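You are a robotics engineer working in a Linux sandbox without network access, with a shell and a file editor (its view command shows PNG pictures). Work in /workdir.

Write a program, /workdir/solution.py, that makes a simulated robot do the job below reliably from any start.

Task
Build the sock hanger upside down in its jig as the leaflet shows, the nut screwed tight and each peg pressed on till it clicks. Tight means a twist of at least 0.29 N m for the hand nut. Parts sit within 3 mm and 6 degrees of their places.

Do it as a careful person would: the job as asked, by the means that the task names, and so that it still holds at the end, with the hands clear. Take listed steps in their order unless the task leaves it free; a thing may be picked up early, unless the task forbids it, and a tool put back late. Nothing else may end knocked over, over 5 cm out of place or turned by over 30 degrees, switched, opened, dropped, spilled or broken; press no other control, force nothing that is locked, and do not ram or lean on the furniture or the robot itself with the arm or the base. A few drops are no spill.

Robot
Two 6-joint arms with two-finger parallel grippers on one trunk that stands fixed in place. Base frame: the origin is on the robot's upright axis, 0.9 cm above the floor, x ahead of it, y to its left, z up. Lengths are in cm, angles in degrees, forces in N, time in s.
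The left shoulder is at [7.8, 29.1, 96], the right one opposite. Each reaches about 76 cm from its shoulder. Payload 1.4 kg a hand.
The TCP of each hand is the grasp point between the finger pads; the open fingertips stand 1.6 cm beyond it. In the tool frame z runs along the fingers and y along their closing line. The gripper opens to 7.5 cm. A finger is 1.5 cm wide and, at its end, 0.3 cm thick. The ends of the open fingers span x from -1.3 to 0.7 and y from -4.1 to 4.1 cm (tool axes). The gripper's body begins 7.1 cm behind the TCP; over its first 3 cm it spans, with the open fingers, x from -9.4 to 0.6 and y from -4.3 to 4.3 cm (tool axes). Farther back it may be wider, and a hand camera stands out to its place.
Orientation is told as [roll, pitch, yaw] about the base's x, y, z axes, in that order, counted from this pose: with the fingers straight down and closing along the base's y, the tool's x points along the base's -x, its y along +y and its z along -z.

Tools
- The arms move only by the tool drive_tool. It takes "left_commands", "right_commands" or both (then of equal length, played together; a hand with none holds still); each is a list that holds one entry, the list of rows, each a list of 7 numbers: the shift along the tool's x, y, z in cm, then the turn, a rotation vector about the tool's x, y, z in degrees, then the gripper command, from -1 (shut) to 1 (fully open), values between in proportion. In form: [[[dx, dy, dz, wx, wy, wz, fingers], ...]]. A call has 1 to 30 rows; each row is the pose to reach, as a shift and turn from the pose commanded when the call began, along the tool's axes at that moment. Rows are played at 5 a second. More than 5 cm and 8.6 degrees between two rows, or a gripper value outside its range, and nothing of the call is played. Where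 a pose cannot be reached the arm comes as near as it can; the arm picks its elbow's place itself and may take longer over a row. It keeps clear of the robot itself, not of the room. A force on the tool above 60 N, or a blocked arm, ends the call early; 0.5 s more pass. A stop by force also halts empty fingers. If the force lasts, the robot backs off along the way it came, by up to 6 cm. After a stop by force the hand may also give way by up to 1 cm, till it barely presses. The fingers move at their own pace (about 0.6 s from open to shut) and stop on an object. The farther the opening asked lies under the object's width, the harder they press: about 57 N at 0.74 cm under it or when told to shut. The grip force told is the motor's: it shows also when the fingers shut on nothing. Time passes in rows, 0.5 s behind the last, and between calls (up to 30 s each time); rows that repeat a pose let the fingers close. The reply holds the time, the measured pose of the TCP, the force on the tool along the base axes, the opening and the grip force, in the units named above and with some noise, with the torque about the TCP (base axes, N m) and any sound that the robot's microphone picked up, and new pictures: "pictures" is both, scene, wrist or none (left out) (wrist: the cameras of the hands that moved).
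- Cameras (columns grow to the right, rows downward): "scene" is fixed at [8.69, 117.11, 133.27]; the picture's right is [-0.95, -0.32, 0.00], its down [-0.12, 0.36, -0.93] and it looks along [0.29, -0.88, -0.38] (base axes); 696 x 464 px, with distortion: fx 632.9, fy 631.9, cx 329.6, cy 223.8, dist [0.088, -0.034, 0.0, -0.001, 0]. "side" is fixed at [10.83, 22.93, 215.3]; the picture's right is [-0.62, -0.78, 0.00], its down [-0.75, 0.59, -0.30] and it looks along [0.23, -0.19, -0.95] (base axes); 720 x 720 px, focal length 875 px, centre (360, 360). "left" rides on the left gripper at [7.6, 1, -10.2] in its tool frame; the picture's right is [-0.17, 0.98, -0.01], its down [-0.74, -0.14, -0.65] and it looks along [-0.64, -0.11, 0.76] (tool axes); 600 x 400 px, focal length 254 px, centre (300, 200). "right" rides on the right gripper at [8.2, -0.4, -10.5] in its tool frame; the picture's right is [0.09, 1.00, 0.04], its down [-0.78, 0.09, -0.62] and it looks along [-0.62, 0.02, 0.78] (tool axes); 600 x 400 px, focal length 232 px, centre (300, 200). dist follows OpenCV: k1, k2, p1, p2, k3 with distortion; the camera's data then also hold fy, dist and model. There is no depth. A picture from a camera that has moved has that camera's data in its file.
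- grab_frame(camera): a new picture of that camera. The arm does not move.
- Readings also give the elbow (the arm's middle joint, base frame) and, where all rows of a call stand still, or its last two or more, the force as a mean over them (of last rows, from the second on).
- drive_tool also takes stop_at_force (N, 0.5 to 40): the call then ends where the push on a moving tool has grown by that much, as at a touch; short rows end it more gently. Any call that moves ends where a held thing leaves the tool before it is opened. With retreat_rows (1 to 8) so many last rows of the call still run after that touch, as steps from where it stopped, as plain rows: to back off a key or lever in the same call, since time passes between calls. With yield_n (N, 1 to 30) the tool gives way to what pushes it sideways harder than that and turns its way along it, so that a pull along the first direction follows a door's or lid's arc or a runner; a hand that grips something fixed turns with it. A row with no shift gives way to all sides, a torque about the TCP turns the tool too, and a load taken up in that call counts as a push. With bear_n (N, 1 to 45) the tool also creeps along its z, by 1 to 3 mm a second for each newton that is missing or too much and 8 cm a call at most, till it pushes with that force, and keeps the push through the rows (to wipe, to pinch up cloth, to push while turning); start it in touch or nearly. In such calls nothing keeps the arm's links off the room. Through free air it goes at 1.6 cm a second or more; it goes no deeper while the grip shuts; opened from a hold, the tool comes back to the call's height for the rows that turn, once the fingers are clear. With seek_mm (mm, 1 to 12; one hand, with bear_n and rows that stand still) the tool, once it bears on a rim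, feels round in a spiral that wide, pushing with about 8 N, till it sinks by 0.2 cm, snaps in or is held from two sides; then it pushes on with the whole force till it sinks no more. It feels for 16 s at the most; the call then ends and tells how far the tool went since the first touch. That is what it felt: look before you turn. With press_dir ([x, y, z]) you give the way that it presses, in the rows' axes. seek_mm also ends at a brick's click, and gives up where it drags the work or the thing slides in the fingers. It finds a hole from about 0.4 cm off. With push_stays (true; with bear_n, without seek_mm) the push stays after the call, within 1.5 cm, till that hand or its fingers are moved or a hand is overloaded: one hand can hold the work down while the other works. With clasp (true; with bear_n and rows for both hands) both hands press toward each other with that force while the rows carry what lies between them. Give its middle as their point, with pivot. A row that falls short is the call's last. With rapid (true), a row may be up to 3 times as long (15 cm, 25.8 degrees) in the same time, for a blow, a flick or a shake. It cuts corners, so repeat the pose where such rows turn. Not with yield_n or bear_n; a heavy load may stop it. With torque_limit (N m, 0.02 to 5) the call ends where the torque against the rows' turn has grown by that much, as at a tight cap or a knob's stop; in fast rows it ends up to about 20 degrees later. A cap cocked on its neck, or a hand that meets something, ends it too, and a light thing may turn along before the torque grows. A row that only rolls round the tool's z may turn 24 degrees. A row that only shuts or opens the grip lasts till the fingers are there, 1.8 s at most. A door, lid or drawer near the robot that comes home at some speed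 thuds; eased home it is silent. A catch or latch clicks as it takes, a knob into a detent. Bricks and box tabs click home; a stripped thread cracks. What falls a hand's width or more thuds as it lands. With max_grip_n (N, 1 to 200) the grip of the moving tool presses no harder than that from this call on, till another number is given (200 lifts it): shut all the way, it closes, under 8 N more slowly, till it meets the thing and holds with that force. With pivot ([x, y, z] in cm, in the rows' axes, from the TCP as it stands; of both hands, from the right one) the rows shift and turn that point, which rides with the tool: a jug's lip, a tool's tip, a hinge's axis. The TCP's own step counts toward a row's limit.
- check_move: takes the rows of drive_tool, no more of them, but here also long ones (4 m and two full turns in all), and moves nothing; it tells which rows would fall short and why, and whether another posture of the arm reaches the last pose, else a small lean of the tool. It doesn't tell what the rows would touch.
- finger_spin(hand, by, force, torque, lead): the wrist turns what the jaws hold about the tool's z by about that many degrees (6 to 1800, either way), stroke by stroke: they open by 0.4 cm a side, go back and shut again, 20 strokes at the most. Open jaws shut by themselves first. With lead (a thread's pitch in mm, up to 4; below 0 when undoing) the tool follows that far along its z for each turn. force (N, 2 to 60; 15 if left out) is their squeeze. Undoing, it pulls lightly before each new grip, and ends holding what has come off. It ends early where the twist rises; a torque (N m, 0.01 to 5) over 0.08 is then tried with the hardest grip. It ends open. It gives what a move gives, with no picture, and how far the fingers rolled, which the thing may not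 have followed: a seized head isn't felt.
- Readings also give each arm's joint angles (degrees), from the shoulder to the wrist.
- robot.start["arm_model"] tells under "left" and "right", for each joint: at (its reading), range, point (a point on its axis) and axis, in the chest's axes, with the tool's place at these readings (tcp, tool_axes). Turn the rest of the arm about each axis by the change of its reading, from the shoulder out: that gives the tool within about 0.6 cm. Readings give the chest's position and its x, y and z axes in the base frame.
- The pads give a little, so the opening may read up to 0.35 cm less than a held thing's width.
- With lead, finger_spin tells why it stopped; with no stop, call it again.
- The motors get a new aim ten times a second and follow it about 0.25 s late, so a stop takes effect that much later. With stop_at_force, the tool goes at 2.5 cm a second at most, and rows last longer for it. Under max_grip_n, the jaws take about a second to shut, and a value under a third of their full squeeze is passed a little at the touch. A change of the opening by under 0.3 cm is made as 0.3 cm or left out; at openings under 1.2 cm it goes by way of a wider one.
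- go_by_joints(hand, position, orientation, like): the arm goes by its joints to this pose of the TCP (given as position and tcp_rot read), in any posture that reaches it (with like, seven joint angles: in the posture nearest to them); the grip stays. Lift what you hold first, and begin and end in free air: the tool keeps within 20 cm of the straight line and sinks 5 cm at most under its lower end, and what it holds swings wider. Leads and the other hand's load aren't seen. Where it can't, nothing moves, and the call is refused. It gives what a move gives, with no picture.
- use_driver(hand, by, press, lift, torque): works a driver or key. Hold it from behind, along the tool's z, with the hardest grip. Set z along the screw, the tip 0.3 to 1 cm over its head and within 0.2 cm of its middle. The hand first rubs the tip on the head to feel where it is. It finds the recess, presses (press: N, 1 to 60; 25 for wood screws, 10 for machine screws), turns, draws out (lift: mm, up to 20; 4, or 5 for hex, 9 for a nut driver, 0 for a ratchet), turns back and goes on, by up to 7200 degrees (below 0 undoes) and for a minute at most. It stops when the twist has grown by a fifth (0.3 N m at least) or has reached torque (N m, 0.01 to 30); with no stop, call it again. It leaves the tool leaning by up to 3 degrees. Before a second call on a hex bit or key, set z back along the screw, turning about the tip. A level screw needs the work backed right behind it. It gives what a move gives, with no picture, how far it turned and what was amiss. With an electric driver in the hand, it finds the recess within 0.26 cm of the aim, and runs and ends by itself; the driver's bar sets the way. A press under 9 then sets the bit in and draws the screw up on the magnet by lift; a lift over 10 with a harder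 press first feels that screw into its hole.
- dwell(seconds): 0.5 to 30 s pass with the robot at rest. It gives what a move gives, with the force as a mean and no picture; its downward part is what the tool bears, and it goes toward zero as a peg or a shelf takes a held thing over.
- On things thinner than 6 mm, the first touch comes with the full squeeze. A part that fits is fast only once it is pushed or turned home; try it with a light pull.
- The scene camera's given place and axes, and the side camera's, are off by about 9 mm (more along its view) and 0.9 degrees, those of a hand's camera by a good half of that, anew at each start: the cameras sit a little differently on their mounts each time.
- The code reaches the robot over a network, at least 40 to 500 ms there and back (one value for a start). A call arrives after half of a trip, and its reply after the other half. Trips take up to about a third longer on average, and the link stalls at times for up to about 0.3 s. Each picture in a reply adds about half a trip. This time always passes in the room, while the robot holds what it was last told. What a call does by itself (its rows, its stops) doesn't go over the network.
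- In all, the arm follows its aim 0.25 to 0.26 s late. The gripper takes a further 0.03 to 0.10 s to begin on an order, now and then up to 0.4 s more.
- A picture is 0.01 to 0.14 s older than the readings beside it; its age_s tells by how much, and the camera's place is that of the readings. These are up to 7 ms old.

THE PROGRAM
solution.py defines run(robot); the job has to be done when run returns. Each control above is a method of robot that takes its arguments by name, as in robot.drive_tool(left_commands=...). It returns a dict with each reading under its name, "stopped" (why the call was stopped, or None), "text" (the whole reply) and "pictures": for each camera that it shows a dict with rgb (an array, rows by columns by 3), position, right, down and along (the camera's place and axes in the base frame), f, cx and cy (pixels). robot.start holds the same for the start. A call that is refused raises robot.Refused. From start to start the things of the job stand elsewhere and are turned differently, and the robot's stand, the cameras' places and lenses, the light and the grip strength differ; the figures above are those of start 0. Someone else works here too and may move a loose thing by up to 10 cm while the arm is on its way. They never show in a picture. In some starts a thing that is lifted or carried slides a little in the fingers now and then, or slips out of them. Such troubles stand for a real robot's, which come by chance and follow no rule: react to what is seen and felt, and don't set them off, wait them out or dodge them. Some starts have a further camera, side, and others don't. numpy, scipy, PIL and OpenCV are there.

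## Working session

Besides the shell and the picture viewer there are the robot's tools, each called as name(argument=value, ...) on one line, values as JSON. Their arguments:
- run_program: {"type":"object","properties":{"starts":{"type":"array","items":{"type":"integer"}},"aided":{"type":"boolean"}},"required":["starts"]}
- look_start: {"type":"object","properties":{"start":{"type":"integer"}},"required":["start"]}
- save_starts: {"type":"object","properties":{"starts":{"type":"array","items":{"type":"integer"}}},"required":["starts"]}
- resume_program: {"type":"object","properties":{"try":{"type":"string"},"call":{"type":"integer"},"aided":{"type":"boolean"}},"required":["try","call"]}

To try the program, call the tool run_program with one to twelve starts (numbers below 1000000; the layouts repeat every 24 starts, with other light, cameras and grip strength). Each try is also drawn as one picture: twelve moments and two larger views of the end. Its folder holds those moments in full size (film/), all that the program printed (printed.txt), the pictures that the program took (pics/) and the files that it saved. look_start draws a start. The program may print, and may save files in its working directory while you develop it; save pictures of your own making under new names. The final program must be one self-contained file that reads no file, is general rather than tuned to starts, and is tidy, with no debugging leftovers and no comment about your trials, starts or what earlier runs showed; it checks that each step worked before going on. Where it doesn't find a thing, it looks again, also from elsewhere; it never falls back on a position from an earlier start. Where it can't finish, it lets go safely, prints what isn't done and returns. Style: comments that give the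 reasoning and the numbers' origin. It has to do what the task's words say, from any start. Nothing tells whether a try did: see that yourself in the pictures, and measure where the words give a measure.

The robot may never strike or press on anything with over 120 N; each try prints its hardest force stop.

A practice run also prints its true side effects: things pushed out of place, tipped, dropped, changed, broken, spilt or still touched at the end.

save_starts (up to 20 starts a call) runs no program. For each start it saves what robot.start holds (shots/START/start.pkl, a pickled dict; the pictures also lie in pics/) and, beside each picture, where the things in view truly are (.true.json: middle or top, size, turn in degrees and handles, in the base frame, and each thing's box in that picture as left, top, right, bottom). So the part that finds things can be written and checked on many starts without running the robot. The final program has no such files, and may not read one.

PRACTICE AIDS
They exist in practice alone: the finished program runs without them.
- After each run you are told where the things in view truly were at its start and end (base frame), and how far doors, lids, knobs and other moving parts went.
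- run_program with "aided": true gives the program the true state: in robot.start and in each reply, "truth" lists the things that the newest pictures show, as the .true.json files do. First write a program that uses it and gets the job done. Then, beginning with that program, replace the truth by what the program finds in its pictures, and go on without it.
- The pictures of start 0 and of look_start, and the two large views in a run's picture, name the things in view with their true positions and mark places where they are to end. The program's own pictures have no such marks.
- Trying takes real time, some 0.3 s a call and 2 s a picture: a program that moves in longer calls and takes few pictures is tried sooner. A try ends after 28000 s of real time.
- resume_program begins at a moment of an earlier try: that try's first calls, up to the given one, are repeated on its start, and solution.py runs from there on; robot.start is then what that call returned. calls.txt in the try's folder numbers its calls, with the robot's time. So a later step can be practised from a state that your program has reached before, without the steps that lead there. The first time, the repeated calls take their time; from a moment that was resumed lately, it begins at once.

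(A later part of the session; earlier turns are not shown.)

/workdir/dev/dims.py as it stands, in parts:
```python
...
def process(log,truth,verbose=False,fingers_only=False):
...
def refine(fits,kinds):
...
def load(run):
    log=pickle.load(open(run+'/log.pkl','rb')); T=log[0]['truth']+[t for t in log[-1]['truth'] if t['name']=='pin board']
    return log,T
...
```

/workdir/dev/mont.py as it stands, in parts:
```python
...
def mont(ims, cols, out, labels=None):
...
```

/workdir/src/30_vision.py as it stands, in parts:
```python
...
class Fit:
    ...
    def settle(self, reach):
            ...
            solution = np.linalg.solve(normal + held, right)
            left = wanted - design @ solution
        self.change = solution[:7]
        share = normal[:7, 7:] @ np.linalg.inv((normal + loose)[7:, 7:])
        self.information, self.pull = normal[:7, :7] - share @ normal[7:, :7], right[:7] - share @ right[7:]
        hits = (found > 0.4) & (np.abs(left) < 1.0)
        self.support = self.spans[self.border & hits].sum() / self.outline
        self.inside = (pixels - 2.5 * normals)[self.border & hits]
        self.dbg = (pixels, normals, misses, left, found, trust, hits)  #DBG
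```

```bash
cd /workdir && cat dev/lib.py dev/dims.py dev/base1.py dev/mont.py dev/showlog.py; cat solution.py
```

```text
import glob,pickle,sys,os,time
os.environ.setdefault('OPENBLAS_NUM_THREADS','1')
sys.path.insert(0,'/workdir/dev')
for _f in sorted(glob.glob('/workdir/src/*.py')):
    exec(compile(open(_f).read(),_f,'exec'))
from mont import mont
np.set_printoptions(precision=2,suppress=True,linewidth=200)
exec(open('/workdir/dev/lib.py').read())
import json
D=dict(
 jig=dict(h=12.9,t=1.0,p0=9.5,p1=15.2,pw=1.07,ph=7.45,ax=3.9,ay=3.7,sl=1.2,ah=6.85),
 hub=dict(r=4.6,t=0.6,w0=1.85,w1=4.3,wi=0.86,wo=1.07,wh=0.6,pr=2.8,pd=0.265,ph=1.1,cr=0.85,ch=1.2,sr=0.32,sh=3.2),
 arm=dict(w=0.77,t=1.2,hx=-6.2,hr=0.36,s1=-0.75,s2=6.1,sr=0.265,sh=2.1),
 disc=dict(r=2.73,t=0.86,hr=0.38),
 nut=dict(r=1.33,h1=1.55,r2=1.15,h2=1.8,sr=0.265,sh=2.6),
 peg=dict(r=0.81,h=1.3,w=0.55,a=0.75,ai=0.45,zb=3.1,b=0.62,bi=0.12,zc=4.3,c=0.72,d=0.4,zd=5.37),
 board=dict(h=8.2,t=0.85,sp=5.5,pr=0.25,ph=1.5),
 finger=dict(x0=-0.55,t=0.3,zm=-1.5,xm0=-3.0,xm1=0.55,im=0.05,om=0.85,zb=-5.5,xb0=-6.0,xb1=0.6,ib=0.25,ob=2.45,ze=-6.5,zf=-6.75))
if os.path.exists('/workdir/dev/dims.json'):
    for k,v in json.load(open('/workdir/dev/dims.json')).items(): D[k].update({a:b for a,b in v.items() if a in D[k]})
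def make(kind,d,sg=1):
    globals().update({'_':0}); g=type('o',(),d)
    if kind=='jig': return Shape([box(-g.h,g.h,-g.h,g.h,0,g.t),box(-g.ax,g.ax,g.sl,g.ay,g.t,g.ah),box(-g.ax,g.ax,-g.ay,-g.sl,g.t,g.ah)]+four_times(box(g.p0,g.p1,-g.pw,g.pw,g.t,g.ph),45),0.6)
    if kind=='hub': return Shape([lathe([(g.r,-g.t),(g.r,0)],sides=64),lathe([(g.cr,0),(g.cr,g.ch)]),lathe([(g.sr,g.ch),(g.sr,g.sh)],sides=12)]+four_times(box(g.w0,g.w1,g.wi,g.wo,0,g.wh),45)+four_times(box(g.w0,g.w1,-g.wo,-g.wi,0,g.wh),45)+four_times(lathe([(g.pd,0),(g.pd,g.ph)],g.pr,sides=12),45),0.27)
    if kind=='arm': return Shape([box(-7.2,7.2,-g.w,g.w,0,g.t)]+[lathe([(g.sr,g.t),(g.sr,g.sh)],x,sides=12) for x in (g.s1,g.s2)],0.27,[circle(g.hr,g.t,g.hx,sides=12)])
    if kind=='disc': return Shape([lathe([(g.r,0),(g.r,g.t)],sides=48)],0.27,[circle(g.hr,g.t,sides=12)])
    if kind=='nut': return Shape([lathe([(g.r,0),(g.r,g.h1),(g.r2,g.h2)]),lathe([(g.sr,g.h2),(g.sr,g.sh)],sides=12)],0.19)
    if kind=='peg': return Shape([lathe([(g.r,0),(g.r,g.h)])]+[slab([(s*x,z) for x,z in o],g.w) for s in (1,-1) for o in ([(g.ai,g.h),(g.a,g.h),(g.b,g.zb),(g.bi,g.zb)],[(0,g.zb),(g.b,g.zb),(g.c,g.zc),(g.d,g.zd),(0,g.zd-0.35)])],0.17)
    if kind=='board': return Shape([box(-g.h,g.h,-g.h,g.h,0,g.t)]+[lathe([(g.pr,g.t),(g.pr,g.ph)],i*g.sp,j*g.sp,8) for i in (-1,0,1) for j in (-1,0,1)],0.47)
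    if kind=='finger': return Shape([frustum((g.x0,0.5,0,g.t,1.6),(g.xm0,g.xm1,g.im,g.om,g.zm))*[1,sg,1],frustum((g.xm0,g.xm1,g.im,g.om,g.zm),(g.xb0,g.xb1,g.ib,g.ob,g.zb),(g.xb0,g.xb1,g.ib,g.ob,g.ze))*[1,sg,1]],0.27)
def rpy2R(a): return Rotation.from_euler('xyz',a,degrees=True).as_matrix()@DOWN
def rd(r,s): return pose(r[s+'_position'],rpy2R(r[s+'_tcp_rot']))
def campose(c):
    u,_,v=np.linalg.svd(np.array([c['right'],c['down'],c['along']]).T); return pose(c['position'],u@v)
BODY=Shape([box(-9.4,0.7,-7,7,-9,-6.3)],5)
def process(log,truth,verbose=False,fingers_only=False):
    S={k:make(k,d) for k,d in D.items()}
    E=Estimator(); arms={};fing={};gains={}
    for s in ('left','right'):
        arms[s]=E.add_arm(s,inverse(rd(log[0],s))@campose(log[0]['pictures'][s])); gains[s]=white_balance(log[0]['pictures'][s]['rgb'])
        fing[s]=[Thing('finger',make('finger',D['finger'],sg),'dark',pose(),arms[s],False) for sg in (1,-1)]+[Thing('body',BODY,'dark',pose(),arms[s],False)]
        fing[s][0].sg=1;fing[s][1].sg=-1
    if not fingers_only:
      A=[t for t in truth if t['name']=='hanger arm']; tz=A[0]['foot_top_z'][0]; E.scale=sc=A[0]['size'][0]/14.4; E.covariance[0,0]=0.002**2
      h=[t for t in truth if t['name']=='hanger hub'][0]
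      jig=Thing('jig',S['jig'],'wood',pose([*h['centre'][:2],tz],turn(Z*h['yaw']))); E.put(jig,[.03,.03,.03,.01,.01,.3])
      hub=Thing('hub',S['hub'],'white',pose([*h['centre'][:2],tz+7.45*sc],turn(Z*h['yaw']))); E.put(hub,[.1,.1,.2,.1,.1,1],jig)
      for t in truth:
        c=np.array(t['centre']); n=t['name']; R=turn(Z*t['yaw']); f=pose([*c[:2],t['foot_top_z'][0]],R); sg=[.04,.04,.03,.05,.05,.5]
        if n=='hanger arm': E.put(Thing('arm',S['arm'],'teal',f),sg)
        if n=='clamp disc': E.put(Thing('disc',S['disc'],'orange',f),sg)
        if n=='hand nut': E.put(Thing('nut',S['nut'],'dark',f),sg)
        if n=='pin board': E.put(Thing('board',S['board'],'wood',f),sg)
        if n=='swivel peg' and t['tilt']==93:
            th=Thing('peg',S['peg'],None,f); th.truth=t; th.done=False; pegs=process.pegs=getattr(process,'pegs',[]); pegs.append(th)
    fits=[]
    for i,r in enumerate(log):
        for s in ('left','right'):
            if s not in r['pictures'] or r.get('tag')=='hand': continue
            arm=arms[s]; E.arm_moved(arm,solve_joints(s,rd(r,s),-9)); pic=Picture(r['pictures'][s],gains[s]); pic.pose=arm.camera
            for f in fing[s][:2]: f.frame=pose(Y*f.sg*r[s+'_finger_gap']/2)
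            for th in fing[s][:2]+(E.things if r.get('tag')!='gap' else []):
                f=E.fit(arm,pic,th,fing[s]+E.things)
                ok=f.support>0.55 and f.outline>50 and f.surprise<6
                if verbose and f.outline>50: print(i,s,th.kind,'sup %.2f out %.0f shown %.2f sur %.1f'%(f.support,f.outline,f.shown,f.surprise),f.change,'' if ok else 'REJ')
                f.cam=pic.pose.copy(); f.i=i; f.ok=ok
                if ok: E.believe(arm,f)
                if f.outline>50 and hasattr(f,'dbg'): fits.append(f)
            for th in getattr(process,'pegs',[]):
                c=np.array(th.truth['centre'])
                if th.done or not pic.contains(c,30) or norm(c-pic.pose[:3,3])>30: continue
                best=None
                for mat in ('yellow','blue','red'):
                    if likeness(pic.sample(pic.project(c[None,None]+np.random.randn(1,20,3)*.3)[0]),mat).mean()<0.4: continue
                    for k in range(4):
                        ax=turn(Z*(th.truth['yaw']+90*k))@turn(Y*93)@turn(Z*(90 if k%2 else 0))
                        for ax in (ax,ax@turn(Z*90)):
                            t2=Thing('peg',S['peg'],mat,pose(c-ax[:,2]*2.68*E.scale,ax)); f=E.fit(arm,pic,t2,fing[s]+E.things,np.array([.05,.05,.05,1,1,1]))
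                            if f.shown>0.8 and (best is None or f.support>best.support): best=f
                if best and best.support>0.7: th.done=True; E.put(best.thing,[.08,.08,.08,2,2,2])
    process.pegs=[]
    return E,fits
def refine(fits,kinds):
    for kind in kinds:
        keys=list(D[kind]); H=np.eye(len(keys))/0.15**2; g=np.zeros(len(keys)); n=0; dp={}
        for sg in (1,-1):
            b=make(kind,D[kind],sg); dp[sg]=(b,np.array([(make(kind,{**D[kind],k:D[kind][k]+1e-6},sg).points-b.points)/1e-6 for k in keys]))
        for f in fits:
            if f.thing.kind!=kind or not f.ok: continue
            b,d=dp[getattr(f.thing,'sg',1)]
            idx=np.array([np.argmin(np.abs(b.points-p).sum(1)) for p in f.points])
            f.picture.pose=f.cam
            pixels,normals,misses,left,found,trust,hits=f.dbg; sl=f.edge_geometry()[2]
            Jd=np.einsum('kni,ni->nk',d[:,idx]@f.pose[:3,:3].T*f.size,sl[:,:3])
            Jn=np.column_stack([sl,f.border,normals]); Pn=np.diag([0.]*7+[1/.12**2,1/.12**2,1/.12**2])+np.pad(f.stiffness,(0,3))
            # residual with nuisance put back
            r=left+sl@f.change; ex=np.linalg.lstsq(Jn,misses-left,rcond=None)[0]; r=r+Jn[:,7]*ex[7]
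            W=trust[:,None]; A=np.linalg.inv(Jn.T@(Jn*W)+Pn); B=Jd.T@(Jn*W)
            H+=Jd.T@(Jd*W)-B@A@B.T; g+=Jd.T@(trust*r)-B@A@(Jn.T@(trust*r)); n+=1
        x=np.linalg.solve(H,g); sd=np.sqrt(np.diag(np.linalg.inv(H)))
        for k,v in zip(keys,x): D[kind][k]=float(D[kind][k]+v*1.2)
        print(kind,n,'sup %.2f'%np.mean([f.support for f in fits if f.thing.kind==kind] or [0]),' '.join('%s=%.3f(%+.0f/%.0f)'%(k,D[kind][k],v*1e3,s*1e3) for k,v,s in zip(keys,x,sd)))
def load(run):
    log=pickle.load(open(run+'/log.pkl','rb')); T=log[0]['truth']+[t for t in log[-1]['truth'] if t['name']=='pin board']
    return log,T
if __name__=='__main__':
    log,T=load('runs/007_start3'); t=time.time(); E,fits=process(log,T); print(time.time()-t,len(fits),sum(f.ok for f in fits),[a.errors[:21] for a in E.arms])
    ims=[];lab=[]
    for kind,n in (('jig',3),('hub',2),('arm',1),('peg',2),('finger',1),('board',1),('nut',1),('disc',1)):
        for f in sorted([f for f in fits if f.thing.kind==kind],key=lambda f:-f.outline)[:2*n:2]: ims.append(crop_fit(f)); lab.append('%d %.2f %.1f'%(f.i,f.support,f.surprise))
    mont(ims,4,'pics/m.png',lab)
import numpy as np, cv2, pickle, time, os, math
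from scipy.spatial.transform import Rotation as Rot
np.set_printoptions(precision=2,suppress=True,linewidth=220)
DOWN=np.diag([-1.,1.,-1.])
T0=np.array([[0,0,1.],[0,1,0],[-1,0,0]])
def rv(v): return cv2.Rodrigues(np.asarray(v,float))[0]
def Rx(a): return rv([math.radians(a),0,0])
def Ry(a): return rv([0,math.radians(a),0])
def Rz(a): return rv([0,0,math.radians(a)])
def logR(R): return Rot.from_matrix(R).as_rotvec()
def rpy2R(a): return Rot.from_euler('xyz',a,degrees=True).as_matrix()@DOWN
def R2rpy(R): return Rot.from_matrix(R@DOWN).as_euler('xyz',degrees=True)
LO=np.array([-140,-88,-88,-88,-88,-118.]);HI=np.array([140,118,85,88,88,118.])
def canon(side,q):
    s=1 if side=='right' else -1
    return np.array([s*q[0],q[1],q[3]-90,q[4],-s*(q[5]-90),s*q[6]])
def base(side): return np.array([6,30. if side=='left' else -30.,96.])
def fk(side,a,full=False):
    P=[base(side)];R=Rz(a[0]);A=[R[:,2],R[:,1],R[:,1],R[:,1]]
    P.append(P[-1]+R@[2,0,0]);R=R@Ry(a[1])
    P.append(P[-1]+R@[0,0,26.4]);R=R@Ry(a[2])
    P.append(P[-1]+R@[24.5,0,6]);R=R@Ry(a[3])
    P.append(P[-1]+R@[7.4,0,0]);A.append(R[:,2]);R=R@Rz(a[4])
    P.append(P[-1]);A.append(R[:,0]);R=R@Rx(a[5])@T0
    p=P[-1]+R@[4.4,0,16.63]
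    return (p,R,np.array(P),np.array(A)) if full else (p,R)
def ik(side,p,R,margin=2):
    W=p-R@[4.4,0,16.63]-base(side)
    a1=math.degrees(math.atan2(W[1],W[0]));Q=Rz(-a1)@R@T0.T
    a5=math.asin(np.clip(Q[1,0],-1,1));phi=math.atan2(-Q[2,0],Q[0,0]);a6=math.atan2(-Q[1,2],Q[1,1])
    r=math.hypot(W[0],W[1])-2-7.4*math.cos(phi);z=W[2]+7.4*math.sin(phi)
    L1,L2=26.4,math.hypot(24.5,6);d=math.hypot(r,z)
    if d>=L1+L2 or d<3: return None
    a2=math.atan2(r,z)-math.acos((L1*L1+d*d-L2*L2)/(2*L1*d))
    a3=math.pi/2-math.acos((L1*L1+L2*L2-d*d)/(2*L1*L2))+math.atan2(6,24.5)
    a=np.array([a1,*np.degrees([a2,a3,phi-a2-a3,a5,a6])])
    return a if (a>LO+margin).all() and (a<HI-margin).all() else None
class Hand:
    def __init__(s,robot,side,log):
        s.robot=robot; s.side=side; s.log=log; s.take(robot.start); s.cp=s.p.copy(); s.cR=s.R.copy(); s.g=1.; s.ca=ik(side,s.cp,s.cR,-5); s.tag=''
    def take(s,r):
        s.r=r; s.p=np.array(r[s.side+'_position']); s.R=rpy2R(r[s.side+'_tcp_rot']); s.a=canon(s.side,r[s.side+'_joint angles'])
    def poses(s,poses,g=None,**k):
        t=time.time(); s.g=s.g if g is None else g
        rows=[[*(s.cR.T@(p-s.cp)),*np.degrees(logR(s.cR.T@R)),s.g] for p,R in poses]
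        r=s.robot.drive_tool(**{s.side+'_commands':[[[float(x) for x in w] for w in rows]]},**k)
        s.cp,s.cR=poses[-1]; s.ca=ik(s.side,s.cp,s.cR,-5)
        s.take(r); s.log.append(dict(r,side=s.side,cp=s.cp.copy(),cR=s.cR.copy(),ca=s.ca,tag=s.tag))
        ex=[l for l in r['text'].split('\n') if not l.startswith(('left_','right_','chest','clock','left joints allow','right joints allow'))]
        dbg(s.tag,s.side[0],'t%.1f'%r['clock'],'r%.1f'%(time.time()-t),'cmd',s.cp,'err',(s.p-s.cp),'a',s.a,'da',(s.a-s.ca).round(1),'F',r[s.side+'_force'],r[s.side+'_finger_gap'],r['stopped'] or '',ex or '')
        return r
    def joints(s,A,**k): return s.poses([fk(s.side,a) for a in A],**k)
    def toa(s,a,**k):
        a0=s.ca; n=1
        while True:
            A=[a0+(a-a0)*i/n for i in range(n+1)];P=[fk(s.side,x) for x in A]
            if all(np.linalg.norm(u[0]-v[0])<4.8 and np.degrees(np.linalg.norm(logR(u[1].T@v[1])))<7 for u,v in zip(P,P[1:])): break
            n+=1
        P=P[1:]
        while len(P)>14: s.poses(P[:14]);P=P[14:]
        return s.poses(P+P[-1:],**k)
    def to(s,p,R,**k): return s.toa(ik(s.side,np.array(p,float),R),**k)
def dbg(*a): print(*a,file=open('dbg.txt','a'))
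import cv2, numpy as np, sys, glob
def mont(ims, cols, out, labels=None):
    h=max(i.shape[0] for i in ims); w=max(i.shape[1] for i in ims)
    rows=(len(ims)+cols-1)//cols
    M=np.zeros((rows*h,cols*w,3),np.uint8)
    for k,i in enumerate(ims):
        i=i.copy()
        if labels: cv2.putText(i,str(labels[k]),(3,14),0,0.5,(255,0,255),1)
        M[k//cols*h:k//cols*h+i.shape[0],k%cols*w:k%cols*w+i.shape[1]]=i
    cv2.imwrite(out,M)
if __name__=='__main__':
    d=sys.argv[1]; cols=int(sys.argv[2]); sc=float(sys.argv[3])
    ims=[];lab=[]
    for a in sys.argv[4:]:
        p=a.split(':'); f=sorted(glob.glob(f'{d}/pics/{p[0]}*.png'))[0]; im=cv2.imread(f)
        if len(p)>1:
            x,y,w,h=map(int,p[1].split(',')); im=im[y:y+h,x:x+w]
        ims.append(cv2.resize(im,None,fx=sc,fy=sc,interpolation=cv2.INTER_CUBIC if sc>1 else cv2.INTER_AREA)); lab.append(p[0])
    mont(ims,cols,'/workdir/pics/m.png',lab)
import sys,pickle,cv2; sys.path.insert(0,'/workdir/dev')
from mont import mont
log=pickle.load(open(sys.argv[1]+'/log.pkl','rb')); cols=int(sys.argv[2]); sc=float(sys.argv[3]); ims=[]
for a in sys.argv[4:]:
    p=a.split(':'); n=p[0].split('.'); r=log[int(n[0])]; im=r['pictures'][n[1] if len(n)>1 else r['side']]['rgb'][...,::-1]
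    if len(p)>1: x,y,w,h=map(int,p[1].split(',')); im=im[y:y+h,x:x+w]
    ims.append(cv2.resize(im,None,fx=sc,fy=sc,interpolation=cv2.INTER_CUBIC if sc>1 else cv2.INTER_AREA))
mont(ims,cols,'/workdir/pics/m.png',[a.split(':')[0] for a in sys.argv[4:]])
import numpy as np, cv2, pickle, time, os, math
from scipy.spatial.transform import Rotation as Rot
np.set_printoptions(precision=2,suppress=True,linewidth=220)
DOWN=np.diag([-1.,1.,-1.])
T0=np.array([[0,0,1.],[0,1,0],[-1,0,0]])
def rv(v): return cv2.Rodrigues(np.asarray(v,float))[0]
def Rx(a): return rv([math.radians(a),0,0])
def Ry(a): return rv([0,math.radians(a),0])
def Rz(a): return rv([0,0,math.radians(a)])
def logR(R): return Rot.from_matrix(R).as_rotvec()
def rpy2R(a): return Rot.from_euler('xyz',a,degrees=True).as_matrix()@DOWN
def R2rpy(R): return Rot.from_matrix(R@DOWN).as_euler('xyz',degrees=True)
LO=np.array([-140,-88,-88,-88,-88,-118.]);HI=np.array([140,118,85,88,88,118.])
def canon(side,q):
    s=1 if side=='right' else -1
    return np.array([s*q[0],q[1],q[3]-90,q[4],-s*(q[5]-90),s*q[6]])
def base(side): return np.array([6,30. if side=='left' else -30.,96.])
def fk(side,a,full=False):
    P=[base(side)];R=Rz(a[0]);A=[R[:,2],R[:,1],R[:,1],R[:,1]]
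    P.append(P[-1]+R@[2,0,0]);R=R@Ry(a[1])
    P.append(P[-1]+R@[0,0,26.4]);R=R@Ry(a[2])
    P.append(P[-1]+R@[24.5,0,6]);R=R@Ry(a[3])
    P.append(P[-1]+R@[7.4,0,0]);A.append(R[:,2]);R=R@Rz(a[4])
    P.append(P[-1]);A.append(R[:,0]);R=R@Rx(a[5])@T0
    p=P[-1]+R@[4.4,0,16.63]
    return (p,R,np.array(P),np.array(A)) if full else (p,R)
def ik(side,p,R,margin=2):
    W=p-R@[4.4,0,16.63]-base(side)
    a1=math.degrees(math.atan2(W[1],W[0]));Q=Rz(-a1)@R@T0.T
    a5=math.asin(np.clip(Q[1,0],-1,1));phi=math.atan2(-Q[2,0],Q[0,0]);a6=math.atan2(-Q[1,2],Q[1,1])
    r=math.hypot(W[0],W[1])-2-7.4*math.cos(phi);z=W[2]+7.4*math.sin(phi)
    L1,L2=26.4,math.hypot(24.5,6);d=math.hypot(r,z)
    if d>=L1+L2 or d<3: return None
    a2=math.atan2(r,z)-math.acos((L1*L1+d*d-L2*L2)/(2*L1*d))
    a3=math.pi/2-math.acos((L1*L1+L2*L2-d*d)/(2*L1*L2))+math.atan2(6,24.5)
    a=np.array([a1,*np.degrees([a2,a3,phi-a2-a3,a5,a6])])
    return a if (a>LO+margin).all() and (a<HI-margin).all() else None
class Hand:
    def __init__(s,robot,side,log):
        s.robot=robot; s.side=side; s.log=log; s.take(robot.start); s.cp=s.p.copy(); s.cR=s.R.copy(); s.g=1.; s.ca=ik(side,s.cp,s.cR,-5); s.tag=''
    def take(s,r):
        s.r=r; s.p=np.array(r[s.side+'_position']); s.R=rpy2R(r[s.side+'_tcp_rot']); s.a=canon(s.side,r[s.side+'_joint angles'])
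    def poses(s,poses,g=None,**k):
        t=time.time(); s.g=s.g if g is None else g
        rows=[[*(s.cR.T@(p-s.cp)),*np.degrees(logR(s.cR.T@R)),s.g] for p,R in poses]
        r=s.robot.drive_tool(**{s.side+'_commands':[[[float(x) for x in w] for w in rows]]},**k)
        s.cp,s.cR=poses[-1]; s.ca=ik(s.side,s.cp,s.cR,-5)
        s.take(r); s.log.append(dict(r,side=s.side,cp=s.cp.copy(),cR=s.cR.copy(),ca=s.ca,tag=s.tag))
        ex=[l for l in r['text'].split('\n') if not l.startswith(('left_','right_','chest','clock','left joints allow','right joints allow'))]
        dbg(s.tag,s.side[0],'t%.1f'%r['clock'],'r%.1f'%(time.time()-t),'cmd',s.cp,'err',(s.p-s.cp),'a',s.a,'da',(s.a-s.ca).round(1),'F',r[s.side+'_force'],r[s.side+'_finger_gap'],r['stopped'] or '',ex or '')
        return r
    def joints(s,A,**k): return s.poses([fk(s.side,a) for a in A],**k)
    def toa(s,a,**k):
        a0=s.ca; n=1
        while True:
            A=[a0+(a-a0)*i/n for i in range(n+1)];P=[fk(s.side,x) for x in A]
            if all(np.linalg.norm(u[0]-v[0])<4.8 and np.degrees(np.linalg.norm(logR(u[1].T@v[1])))<7 for u,v in zip(P,P[1:])): break
            n+=1
        P=P[1:]
        while len(P)>14: s.poses(P[:14]);P=P[14:]
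        return s.poses(P+P[-1:],**k)
    def to(s,p,R,**k): return s.toa(ik(s.side,np.array(p,float),R),**k)
def dbg(*a): print(*a,file=open('dbg.txt','a'))
def run(robot):
    log=[robot.start]
    L=Hand(robot,'left',log); R=Hand(robot,'right',log)
    T=robot.start['truth']
    def get(n,near): return min([t for t in T if t['name']==n],key=lambda t:np.hypot(t['centre'][0]-near[0],t['centre'][1]-near[1]))
    tz=get('clamp disc',(0,0))['foot_top_z'][0]
    def view(h,c,az,tilt,off,tag):
        Rr=Rz(az)@Ry(-tilt)@DOWN; p=np.array(c)-Rr@off
        a=ik(h.side,p,Rr,3)
        if a is None: return
        h.tag=''; h.toa(a); h.tag=tag; h.joints([a],pictures='wrist'); h.tag=''
    def up(h):
        a=h.ca.copy(); a[1]-=14; h.toa(a)
    try:
        L.to([30,40,97],DOWN); R.to([30,-30,99],DOWN)
        hub=np.array(get('hanger hub',(0,0))['centre']); hub[2]=tz+8.5
        az0=np.degrees(np.arctan2(hub[1]+30,hub[0]-6))
        for az,tilt in ((-60,0),(0,0),(60,0)): view(R,hub,az0+az,tilt,[-1,0,15],'jig')
        for az,tilt,off in ((95,0,[2,0,6.5]),(45,-10,[2,0,7]),(0,-5,[3,0,6.5]),(-50,-15,[2,0,7.5]),(-95,0,[2,0,6.5]),(-90,35,[5,0,4]),(-45,45,[6,0,3]),(0,45,[6,0,3]),(0,62,[7,0,1.5]),(45,45,[6,0,3]),(90,35,[5,0,4])):
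            view(R,hub,az0+az,tilt,off,'hub')
        R.to([40,-30,97],Ry(-20)@DOWN)
        R.tag='leaf'; R.to([50,-15,97],Rz(10)@Ry(-35)@DOWN,pictures='wrist'); R.tag='board'; R.to([38,-38,95],DOWN,pictures='wrist');R.to([38,-42,90],Rz(-50)@Ry(-15)@DOWN,pictures='wrist');R.to([42,-38,84],Ry(-30)@DOWN,pictures='wrist')
        c=get('swivel peg',(45,-55))['centre']; az0=np.degrees(np.arctan2(c[1]+30,c[0]-6))
        view(R,c,az0,10,[1,0,12],'peg')
        for az,tilt,off in ((-80,0,[3,0,5.5]),(0,10,[4,0,5]),(80,0,[3,0,5.5]),(70,45,[7,0,2]),(25,50,[7,0,1.5]),(-20,50,[7,0,1.5]),(-65,45,[7,0,2])): view(R,c,az0+az,tilt,off,'peg')
        up(R); R.to([35,-40,97],DOWN)
        c=get('hanger arm',(45,30))['centre']; az0=np.degrees(np.arctan2(c[1]-30,c[0]-6))
        view(L,c,az0,0,[1,0,14],'arm')
        for az,tilt,off in ((60,0,[3,0,6]),(0,0,[4,0,5]),(-80,0,[3,0,5.5]),(-70,45,[7,0,3]),(-25,45,[7,0,3]),(20,45,[7,0,3])): view(L,c,az0+az,tilt,off,'arm')
        up(L); L.to([35,20,99],DOWN)
        az0=np.degrees(np.arctan2(hub[1]-30,hub[0]-6))
        for az,tilt in ((0,15),(40,20)): view(L,hub,az0+az,tilt,[0,0,14],'jig')
        L.to([35,25,99],DOWN)
        # the right hand as the left camera sees it
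        La=ik('left',np.array([38,16,106.]),Rz(-90)@Ry(-68)@DOWN); L.toa(La)
        for yaw in (-75,0,45,90,140):
            R.to(np.array([36,-4,93.])+Rz(yaw)@[-4.4,0,0],Rz(yaw)@DOWN); L.tag='hand'; L.joints([La],pictures='both'); L.tag=''
        for g in (0.3,-0.3,-0.7,-1,1):
            L.tag='gap'; L.joints([La]*3,g=g,pictures='wrist'); L.tag=''
        R.to([30,-30,99],DOWN)
        # pressing on the table
        Rr=Ry(-40)@DOWN; L.to([55,42,92],Rr,g=-1); L.to([55,42,tz+4],Rr); L.to([55,42,tz+1],Rr); L.to([55,42,tz+0.3],Rr); a0=L.a.copy(); L.tag='press'
        p,_,P,A=fk('left',a0,True); K=np.array([80,80,80,10,10,10.])
        for F in (3,6,10,15,20,25,15,6,0):
            tau=np.array([A[j]@np.cross((p-P[j])/100,[0,0,-F]) for j in range(6)]); L.toa(a0+np.degrees(tau/K)); L.joints([L.ca]*3)
        L.tag='bear'
        for F in (10,20,20): L.joints([L.ca]*8,bear_n=F,press_dir=[float(x) for x in L.cR.T@[0,0,-1]])
        L.joints([L.ca]*3)
    finally:
        pickle.dump(log,open('log.pkl','wb'))
```

```bash
cd /workdir && sed -i 's/zb=-5.5,xb0=-6.0,xb1=0.6,ib=0.25,ob=2.45,ze=-6.5,zf=-6.75/zb=-5.0,xb0=-6.5,xb1=0.55,ib=0.25,ob=2.45,ze=-6.05/' dev/dims.py && sed -i 's/BODY=Shape(\[box(-9.4,0.7,-7,7,-9,-6.3)\],5)/BODY=Shape([box(-9.4,0.7,-7,7,-9,-5.7)],5)/' dev/dims.py && python dev/dims.py
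```

```text
2.385315179824829 176 164 [array([ 0.58, -0.12,  0.08,  0.47, -0.44, -0.02, -0.05,  0.31,  0.19,  0.65,  0.26, -0.29,  0.01,  0.16, -0.34,  0.17, -0.62,  0.2 ,  0.  ,  0.51,  0.29]), array([ 0.02, -0.01, -0.63, -0.15, -0.43, -0.11, -0.3 , -0.17, -0.05,  0.54,  1.18, -0.37, -0.7 , -0.44, -0.33, -0.27, -0.31,  0.31, -0.03, -0.01,  0.22])]
```

View /workdir/pics/m.png

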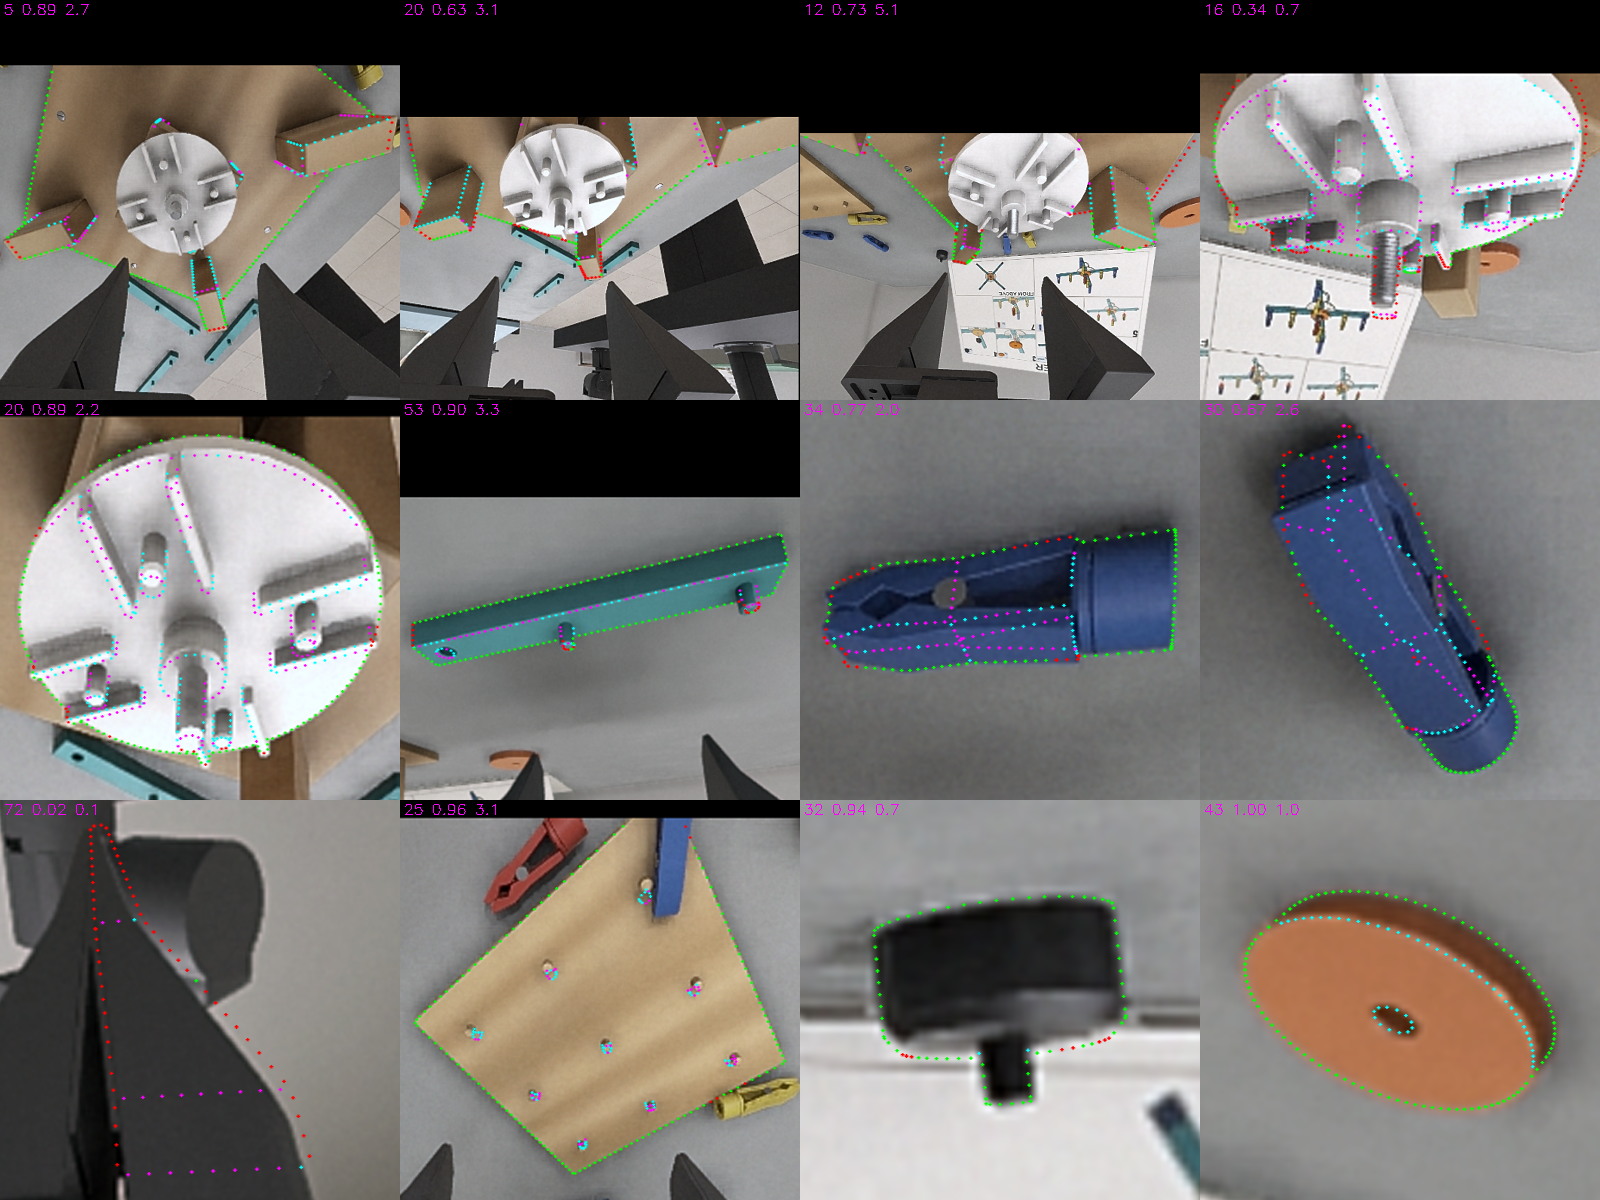

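```bash
cd /workdir && cat > dev/dims_it.py <<'E'
src=open('/workdir/dev/dims.py').read().split("if __name__")[0]; exec(src)
L=[load('runs/007_start3'),load('runs/007_start5')]
starts=[pickle.load(open(f,'rb')) for f in sorted(glob.glob('shots/*/start.pkl'))[:20]]
for s in starts: s['pictures']={k:v for k,v in s['pictures'].items() if k in('left','right')}
for it in range(int(sys.argv[1])):
    fits=[]
    for log,T in L:
        E,f=process(log,T); fits+=f
    print([a.errors[12:18] for a in E.arms])
    refine(fits,['jig','hub','arm','disc','nut','peg','board'])
    fits=[];errs=[]
    for s in starts:
        E,f=process([s],None,fingers_only=True); fits+=f; errs+=[a.errors[12:18] for a in E.arms]
    print('cam',np.mean(errs,0),np.std(errs,0))
    refine(fits,['finger'])
    json.dump(D,open('dev/dims.json','w'))
E
python dev/dims_it.py 6 | tail -22
```

```text
cam [ 0.01 -0.05 -0.05 -0.15 -0.08 -0.45] [0.41 0.37 0.37 0.26 0.38 0.45]
finger 77 sup 0.90 x0=-0.675(+5/13) t=0.269(+7/5) zm=-1.357(+18/21) xm0=-2.971(+17/26) xm1=0.662(+24/17) im=0.039(+2/8) om=0.705(-22/10) zb=-5.391(-68/21) xb0=-5.393(+47/59) xb1=0.975(+94/28) ib=0.051(-12/15) ob=2.084(-55/22) ze=-6.291(-44/16)
[array([-0.26, -0.13,  0.53, -0.17, -0.54, -0.79]), array([ 0.66, -0.15, -0.21,  0.05, -0.14,  0.4 ])]
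jig 43 sup 0.90 h=12.926(+7/7) t=0.789(+0/7) p0=9.654(+7/6) p1=15.331(+8/9) pw=1.097(+2/2) ph=7.503(+12/7) ax=3.816(-8/7) ay=3.785(+8/6) sl=1.136(-11/18) ah=6.966(+25/12)
hub 30 sup 0.78 r=4.619(+4/2) t=0.387(+3/7) w0=1.942(+7/6) w1=4.396(+13/6) wi=0.842(-0/2) wo=1.098(+2/3) wh=0.612(+0/4) pr=2.845(+8/6) pd=0.262(+0/4) ph=1.052(-7/8) cr=0.852(+1/5) ch=1.103(-14/10) sr=0.358(+6/6) sh=3.139(-18/24)
arm 92 sup 0.93 w=0.729(-15/1) t=0.582(-405/3) hx=-6.074(-11/8) hr=0.329(-9/5) s1=-0.761(-0/6) s2=6.005(+18/6) sr=0.226(-40/3) sh=1.631(-298/6)
disc 15 sup 0.93 r=2.770(+4/7) t=0.779(-1/12) hr=0.409(+1/21)
nut 7 sup 0.90 r=1.305(-0/9) h1=1.302(+9/48) r2=1.167(+3/12) h2=1.516(-9/19) sr=0.261(-1/13) sh=2.428(-7/33)
peg 37 sup 0.85 r=0.800(+3/3) h=1.268(-5/7) w=0.573(+3/3) a=0.737(-2/5) ai=0.462(+5/10) zb=3.058(-1/13) b=0.566(-2/4) bi=0.194(+8/12) zc=4.176(-4/26) c=0.632(-2/5) d=0.318(-4/6) zd=5.301(-1/9)
board 0 sup 0.00 h=41.144(+0/150) t=-12.264(+0/150) sp=19.011(+0/150) pr=1.614(+0/150) ph=-5.357(+0/150)
cam [ 0.03 -0.01 -0.01 -0.08 -0.16 -0.31] [0.38 0.37 0.32 0.32 0.36 0.39]
finger 75 sup 0.88 x0=-0.685(-9/13) t=0.277(+7/5) zm=-1.342(+13/21) xm0=-2.947(+20/27) xm1=0.682(+16/17) im=0.032(-6/9) om=0.685(-16/11) zb=-5.414(-18/21) xb0=-5.520(-106/61) xb1=0.982(+6/29) ib=0.074(+18/16) ob=2.090(+5/23) ze=-6.301(-8/17)
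[array([-0.25, -0.11,  0.56, -0.16, -0.63, -0.71]), array([ 0.67, -0.09, -0.22,  0.15, -0.12,  0.58])]
jig 43 sup 0.88 h=12.939(+11/7) t=0.783(-4/8) p0=9.668(+12/6) p1=15.348(+14/9) pw=1.100(+2/2) ph=7.509(+5/8) ax=3.815(-1/7) ay=3.792(+6/6) sl=1.119(-14/19) ah=6.976(+8/12)
hub 28 sup 0.78 r=4.624(+4/2) t=0.387(-0/7) w0=1.948(+5/6) w1=4.409(+11/6) wi=0.843(+1/2) wo=1.100(+2/3) wh=0.614(+2/4) pr=2.853(+6/6) pd=0.264(+1/4) ph=1.048(-3/8) cr=0.855(+2/5) ch=1.093(-8/10) sr=0.363(+4/6) sh=3.126(-11/22)
arm 64 sup 0.71 w=0.741(+10/2) t=0.725(+119/8) hx=-6.073(+0/16) hr=0.329(-0/11) s1=-0.761(-0/11) s2=5.988(-14/12) sr=0.239(+11/5) sh=1.724(+77/14)
disc 15 sup 0.93 r=2.775(+4/7) t=0.764(-13/12) hr=0.413(+3/21)
nut 9 sup 0.91 r=1.307(+2/8) h1=1.239(-52/42) r2=1.165(-1/12) h2=1.484(-27/19) sr=0.260(-0/12) sh=2.408(-17/30)
peg 35 sup 0.81 r=0.801(+1/3) h=1.261(-6/8) w=0.577(+3/3) a=0.735(-2/5) ai=0.465(+3/9) zb=3.052(-5/13) b=0.563(-3/4) bi=0.204(+9/12) zc=4.170(-5/26) c=0.628(-4/5) d=0.314(-3/6) zd=5.290(-9/9)
board 0 sup 0.00 h=41.144(+0/150) t=-12.264(+0/150) sp=19.011(+0/150) pr=1.614(+0/150) ph=-5.357(+0/150)
cam [ 0.05  0.01 -0.04 -0.01 -0.17 -0.19] [0.38 0.37 0.33 0.34 0.36 0.37]
finger 74 sup 0.87 x0=-0.686(-1/14) t=0.281(+3/5) zm=-1.322(+17/22) xm0=-2.919(+23/27) xm1=0.682(+0/18) im=0.029(-3/9) om=0.676(-7/11) zb=-5.450(-30/22) xb0=-5.595(-63/62) xb1=0.990(+7/30) ib=0.086(+10/16) ob=2.088(-1/24) ze=-6.310(-8/17)
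```

```bash
cd /workdir && rm dev/dims.json && python - <<'E'
import re
s=open('src/30_vision.py').read()
s=s.replace("        self.dbg = (pixels, normals, misses, left, found, trust, hits)  #DBG\n","        self.dbg = (pixels, normals, misses, left, found, trust, hits)  #DBG\n        self.dbg2 = (wanted, design)  #DBG\n")
open('src/30_vision.py','w').write(s)
s=open('dev/dims.py').read()
s=s.replace("            r=left+sl@f.change; ex=np.linalg.lstsq(Jn,misses-left,rcond=None)[0]; r=r+Jn[:,7]*ex[7]\n","            r,Jn=f.dbg2\n")
open('dev/dims.py','w').write(s)
import pickle,numpy as np
A=pickle.load(open('dev/alltruth.pkl','rb'))
print(type(A))
import collections
R=collections.defaultdict(list)
for k,T in A.items():
    sc=[t for t in T if t['name']=='hanger arm'][0]['size'][0]/14.4
    for t in T:
        R[t['name']].append(np.array(t['size'])/sc)
for k,v in R.items(): print(k,np.mean(v,0).round(3),np.std(v,0).round(3),len(v))
print(A[3])
E
python dev/dims_it.py 6 | tail -20
```

```text
<class 'dict'>
hanger arm [14.4    1.537  2.098] [0.    0.023 0.031] 160
clamp disc [5.468 5.468 0.856] [0.031 0.031 0.032] 40
swivel peg [1.638 1.638 5.373] [0.024 0.024 0.026] 360
hand nut [2.684 2.684 2.589] [0.027 0.027 0.027] 40
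hanger hub [9.2  9.2  9.48] [0.028 0.028 0.038] 30
pin board [16.297 16.297  1.636] [0.032 0.032 0.027] 10
[{'name': 'hanger arm', 'centre': [31.9, 18.1, 75.6], 'size': [13.9, 1.5, 2.0], 'yaw': -89.0, 'tilt': 0, 'foot_top_z': [74.6, 76.7], 'box': [195, 99, 279, 125]}, {'name': 'hanger arm', 'centre': [41.1, 18.1, 75.6], 'size': [13.9, 1.5, 2.0], 'yaw': 93.0, 'tilt': 0, 'foot_top_z': [74.6, 76.7], 'box': [217, 150, 289, 173]}, {'name': 'hanger arm', 'centre': [27.2, 2.9, 75.6], 'size': [13.9, 1.5, 2.0], 'yaw': -84.0, 'tilt': 0, 'foot_top_z': [74.6, 76.7], 'box': [95, 80, 177, 115]}, {'name': 'hanger arm', 'centre': [38.6, 3.4, 75.6], 'size': [13.9, 1.5, 2.0], 'yaw': 167.0, 'tilt': 0, 'foot_top_z': [74.6, 76.7], 'box': [158, 123, 189, 192]}, {'name': 'clamp disc', 'centre': [61.9, 6.8, 75.0], 'size': [5.3, 5.3, 0.8], 'yaw': 38.0, 'tilt': 0, 'foot_top_z': [74.6, 75.4]}, {'name': 'swivel peg', 'centre': [38.4, -27.2, 75.3], 'size': [1.6, 1.6, 5.2], 'yaw': -108.0, 'tilt': 93, 'foot_top_z': [74.4, 76.3]}, {'name': 'swivel peg', 'centre': [58.3, -43.1, 75.3], 'size': [1.6, 1.6, 5.2], 'yaw': 177.0, 'tilt': 93, 'foot_top_z': [74.4, 76.2], 'box': [44, 241, 65, 258]}, {'name': 'swivel peg', 'centre': [51.4, -36.0, 75.7], 'size': [1.6, 1.6, 5.2], 'yaw': -6.0, 'tilt': 101, 'foot_top_z': [74.2, 77.2], 'box': [37, 225, 69, 234]}, {'name': 'swivel peg', 'centre': [64.4, -17.1, 75.3], 'size': [1.6, 1.6, 5.2], 'yaw': 169.0, 'tilt': 93, 'foot_top_z': [74.4, 76.2], 'box': [149, 247, 161, 263]}, {'name': 'swivel peg', 'centre': [63.9, -12.8, 75.3], 'size': [1.6, 1.6, 5.2], 'yaw': 7.0, 'tilt': 93, 'foot_top_z': [74.4, 76.2], 'box': [159, 244, 176, 259]}, {'name': 'swivel peg', 'centre': [52.9, -52.1, 75.3], 'size': [1.6, 1.6, 5.2], 'yaw': -111.0, 'tilt': 93, 'foot_top_z': [74.4, 76.2], 'box':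 [0, 235, 21, 244]}, {'name': 'swivel peg', 'centre': [29.8, -27.2, 75.3], 'size': [1.6, 1.6, 5.2], 'yaw': 75.0, 'tilt': 93, 'foot_top_z': [74.4, 76.2], 'box': [0, 138, 15, 146]}, {'name': 'swivel peg', 'centre': [36.1, -32.9, 76.2], 'size': [1.6, 1.6, 5.2], 'yaw': -38.0, 'tilt': 93, 'foot_top_z': [75.3, 77.1], 'box': [0, 166, 7, 188]}, {'name': 'hand nut', 'centre': [66.4, -32.5, 75.9], 'size': [2.6, 2.6, 2.5], 'yaw': 64.0, 'tilt': 0, 'foot_top_z': [74.6, 77.1], 'box': [104, 259, 117, 269]}, {'name': 'swivel peg', 'centre': [32.5, -37.6, 75.3], 'size': [1.6, 1.6, 5.2], 'yaw': 175.0, 'tilt': 93, 'foot_top_z': [74.4, 76.3]}, {'name': 'hanger hub', 'centre': [45.4, -12.1, 80.4], 'size': [8.9, 8.9, 9.2], 'yaw': -87.0, 'tilt': 0, 'foot_top_z': [75.8, 85.0], 'box': [75, 201, 130, 236]}]
[array([-0.26, -0.15,  0.53, -0.2 , -0.54, -0.87]), array([ 0.67, -0.15, -0.21,  0.05, -0.16,  0.4 ])]
jig 45 sup 0.90 h=12.926(+2/7) t=0.791(+1/6) p0=9.656(+5/6) p1=15.337(+5/9) pw=1.097(+2/2) ph=7.500(+4/7) ax=3.816(-10/7) ay=3.783(+7/6) sl=1.137(-9/18) ah=6.958(+20/12)
hub 30 sup 0.78 r=4.622(+1/2) t=0.388(+1/7) w0=1.943(+7/6) w1=4.397(+12/6) wi=0.843(-0/2) wo=1.099(+1/3) wh=0.610(-1/4) pr=2.845(+7/6) pd=0.262(+0/4) ph=1.053(-7/8) cr=0.853(+0/6) ch=1.105(-15/10) sr=0.357(+6/6) sh=3.137(-20/24)
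arm 91 sup 0.93 w=0.747(+0/1) t=1.069(-3/3) hx=-6.059(+2/8) hr=0.341(-0/5) s1=-0.764(-1/6) s2=5.975(-7/6) sr=0.278(+3/2) sh=1.983(-5/6)
disc 16 sup 0.92 r=2.768(+1/7) t=0.779(-5/11) hr=0.410(+2/21)
nut 14 sup 0.94 r=1.306(-1/7) h1=1.301(+4/41) r2=1.164(-0/11) h2=1.535(+3/15) sr=0.263(+0/10) sh=2.450(+3/25)
peg 37 sup 0.86 r=0.799(+0/3) h=1.270(-3/7) w=0.573(+1/3) a=0.734(+0/5) ai=0.460(+3/10) zb=3.059(-2/13) b=0.567(-3/4) bi=0.186(+10/12) zc=4.165(-1/27) c=0.636(-4/5) d=0.329(-13/6) zd=5.298(-2/8)
board 28 sup 0.89 h=8.126(+3/5) t=0.804(-2/6) sp=5.474(+1/7) pr=0.245(-1/5) ph=1.431(-7/12)
cam [ 0.03 -0.01 -0.01 -0.07 -0.17 -0.32] [0.39 0.38 0.33 0.32 0.37 0.4 ]
finger 76 sup 0.87 x0=-0.676(-5/13) t=0.278(+7/5) zm=-1.340(+17/21) xm0=-2.944(+15/27) xm1=0.679(+11/17) im=0.033(-3/9) om=0.687(-14/11) zb=-5.415(-14/21) xb0=-5.530(-107/61) xb1=0.971(-4/29) ib=0.078(+21/16) ob=2.100(+13/23) ze=-6.291(-1/17)
[array([-0.27, -0.11,  0.55, -0.15, -0.49, -0.71]), array([ 0.68, -0.1 , -0.22,  0.12, -0.15,  0.56])]
jig 45 sup 0.90 h=12.928(+1/7) t=0.793(+2/6) p0=9.660(+3/6) p1=15.339(+1/8) pw=1.099(+1/2) ph=7.508(+7/7) ax=3.811(-4/7) ay=3.788(+4/6) sl=1.121(-13/19) ah=6.973(+12/11)
hub 29 sup 0.78 r=4.621(-1/2) t=0.389(+1/7) w0=1.947(+4/6) w1=4.406(+7/5) wi=0.843(-0/2) wo=1.099(+0/3) wh=0.610(-0/4) pr=2.851(+5/6) pd=0.263(+1/4) ph=1.047(-5/8) cr=0.854(+1/5) ch=1.090(-12/10) sr=0.362(+4/6) sh=3.122(-13/22)
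arm 92 sup 0.93 w=0.748(+0/1) t=1.068(-0/3) hx=-6.058(+1/8) hr=0.341(-0/5) s1=-0.766(-2/6) s2=5.972(-3/6) sr=0.279(+1/2) sh=1.981(-2/6)
disc 15 sup 0.93 r=2.771(+2/7) t=0.775(-3/11) hr=0.411(+0/20)
nut 14 sup 0.94 r=1.306(-0/7) h1=1.297(-3/40) r2=1.163(-0/11) h2=1.535(-0/15) sr=0.263(-0/10) sh=2.448(-1/25)
peg 37 sup 0.86 r=0.800(+1/3) h=1.270(-0/7) w=0.574(+1/2) a=0.733(-1/5) ai=0.462(+1/10) zb=3.059(+0/13) b=0.564(-2/4) bi=0.197(+9/12) zc=4.166(+1/26) c=0.633(-3/5) d=0.319(-9/6) zd=5.296(-2/8)
board 28 sup 0.89 h=8.128(+1/5) t=0.802(-1/6) sp=5.474(-0/7) pr=0.243(-2/5) ph=1.427(-3/12)
cam [ 0.05  0.01 -0.04 -0.01 -0.15 -0.21] [0.38 0.38 0.34 0.33 0.36 0.37]
finger 74 sup 0.87 x0=-0.683(-6/14) t=0.280(+1/5) zm=-1.320(+17/22) xm0=-2.920(+20/27) xm1=0.680(+1/17) im=0.029(-4/9) om=0.677(-9/11) zb=-5.442(-22/22) xb0=-5.631(-84/62) xb1=0.966(-4/30) ib=0.096(+15/16) ob=2.107(+6/23) ze=-6.291(-0/17)
```

```bash
cd /workdir && python - <<'E'
import pickle,cv2,sys
sys.path.insert(0,'dev')
from mont import mont
ims=[];lab=[]
for s in (0,15,7):
    P=pickle.load(open(f'shots/{s}/start.pkl','rb'))['pictures']
    for k in ('scene','side','right'):
        im=P[k]['rgb'][...,::-1]; f=min(600/im.shape[1],420/im.shape[0]); ims.append(cv2.resize(im,None,fx=f,fy=f,interpolation=cv2.INTER_AREA)); lab.append(f'{s} {k}')
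mont(ims,3,'pics/m.png',lab)
E
```

```text
(no output)
```

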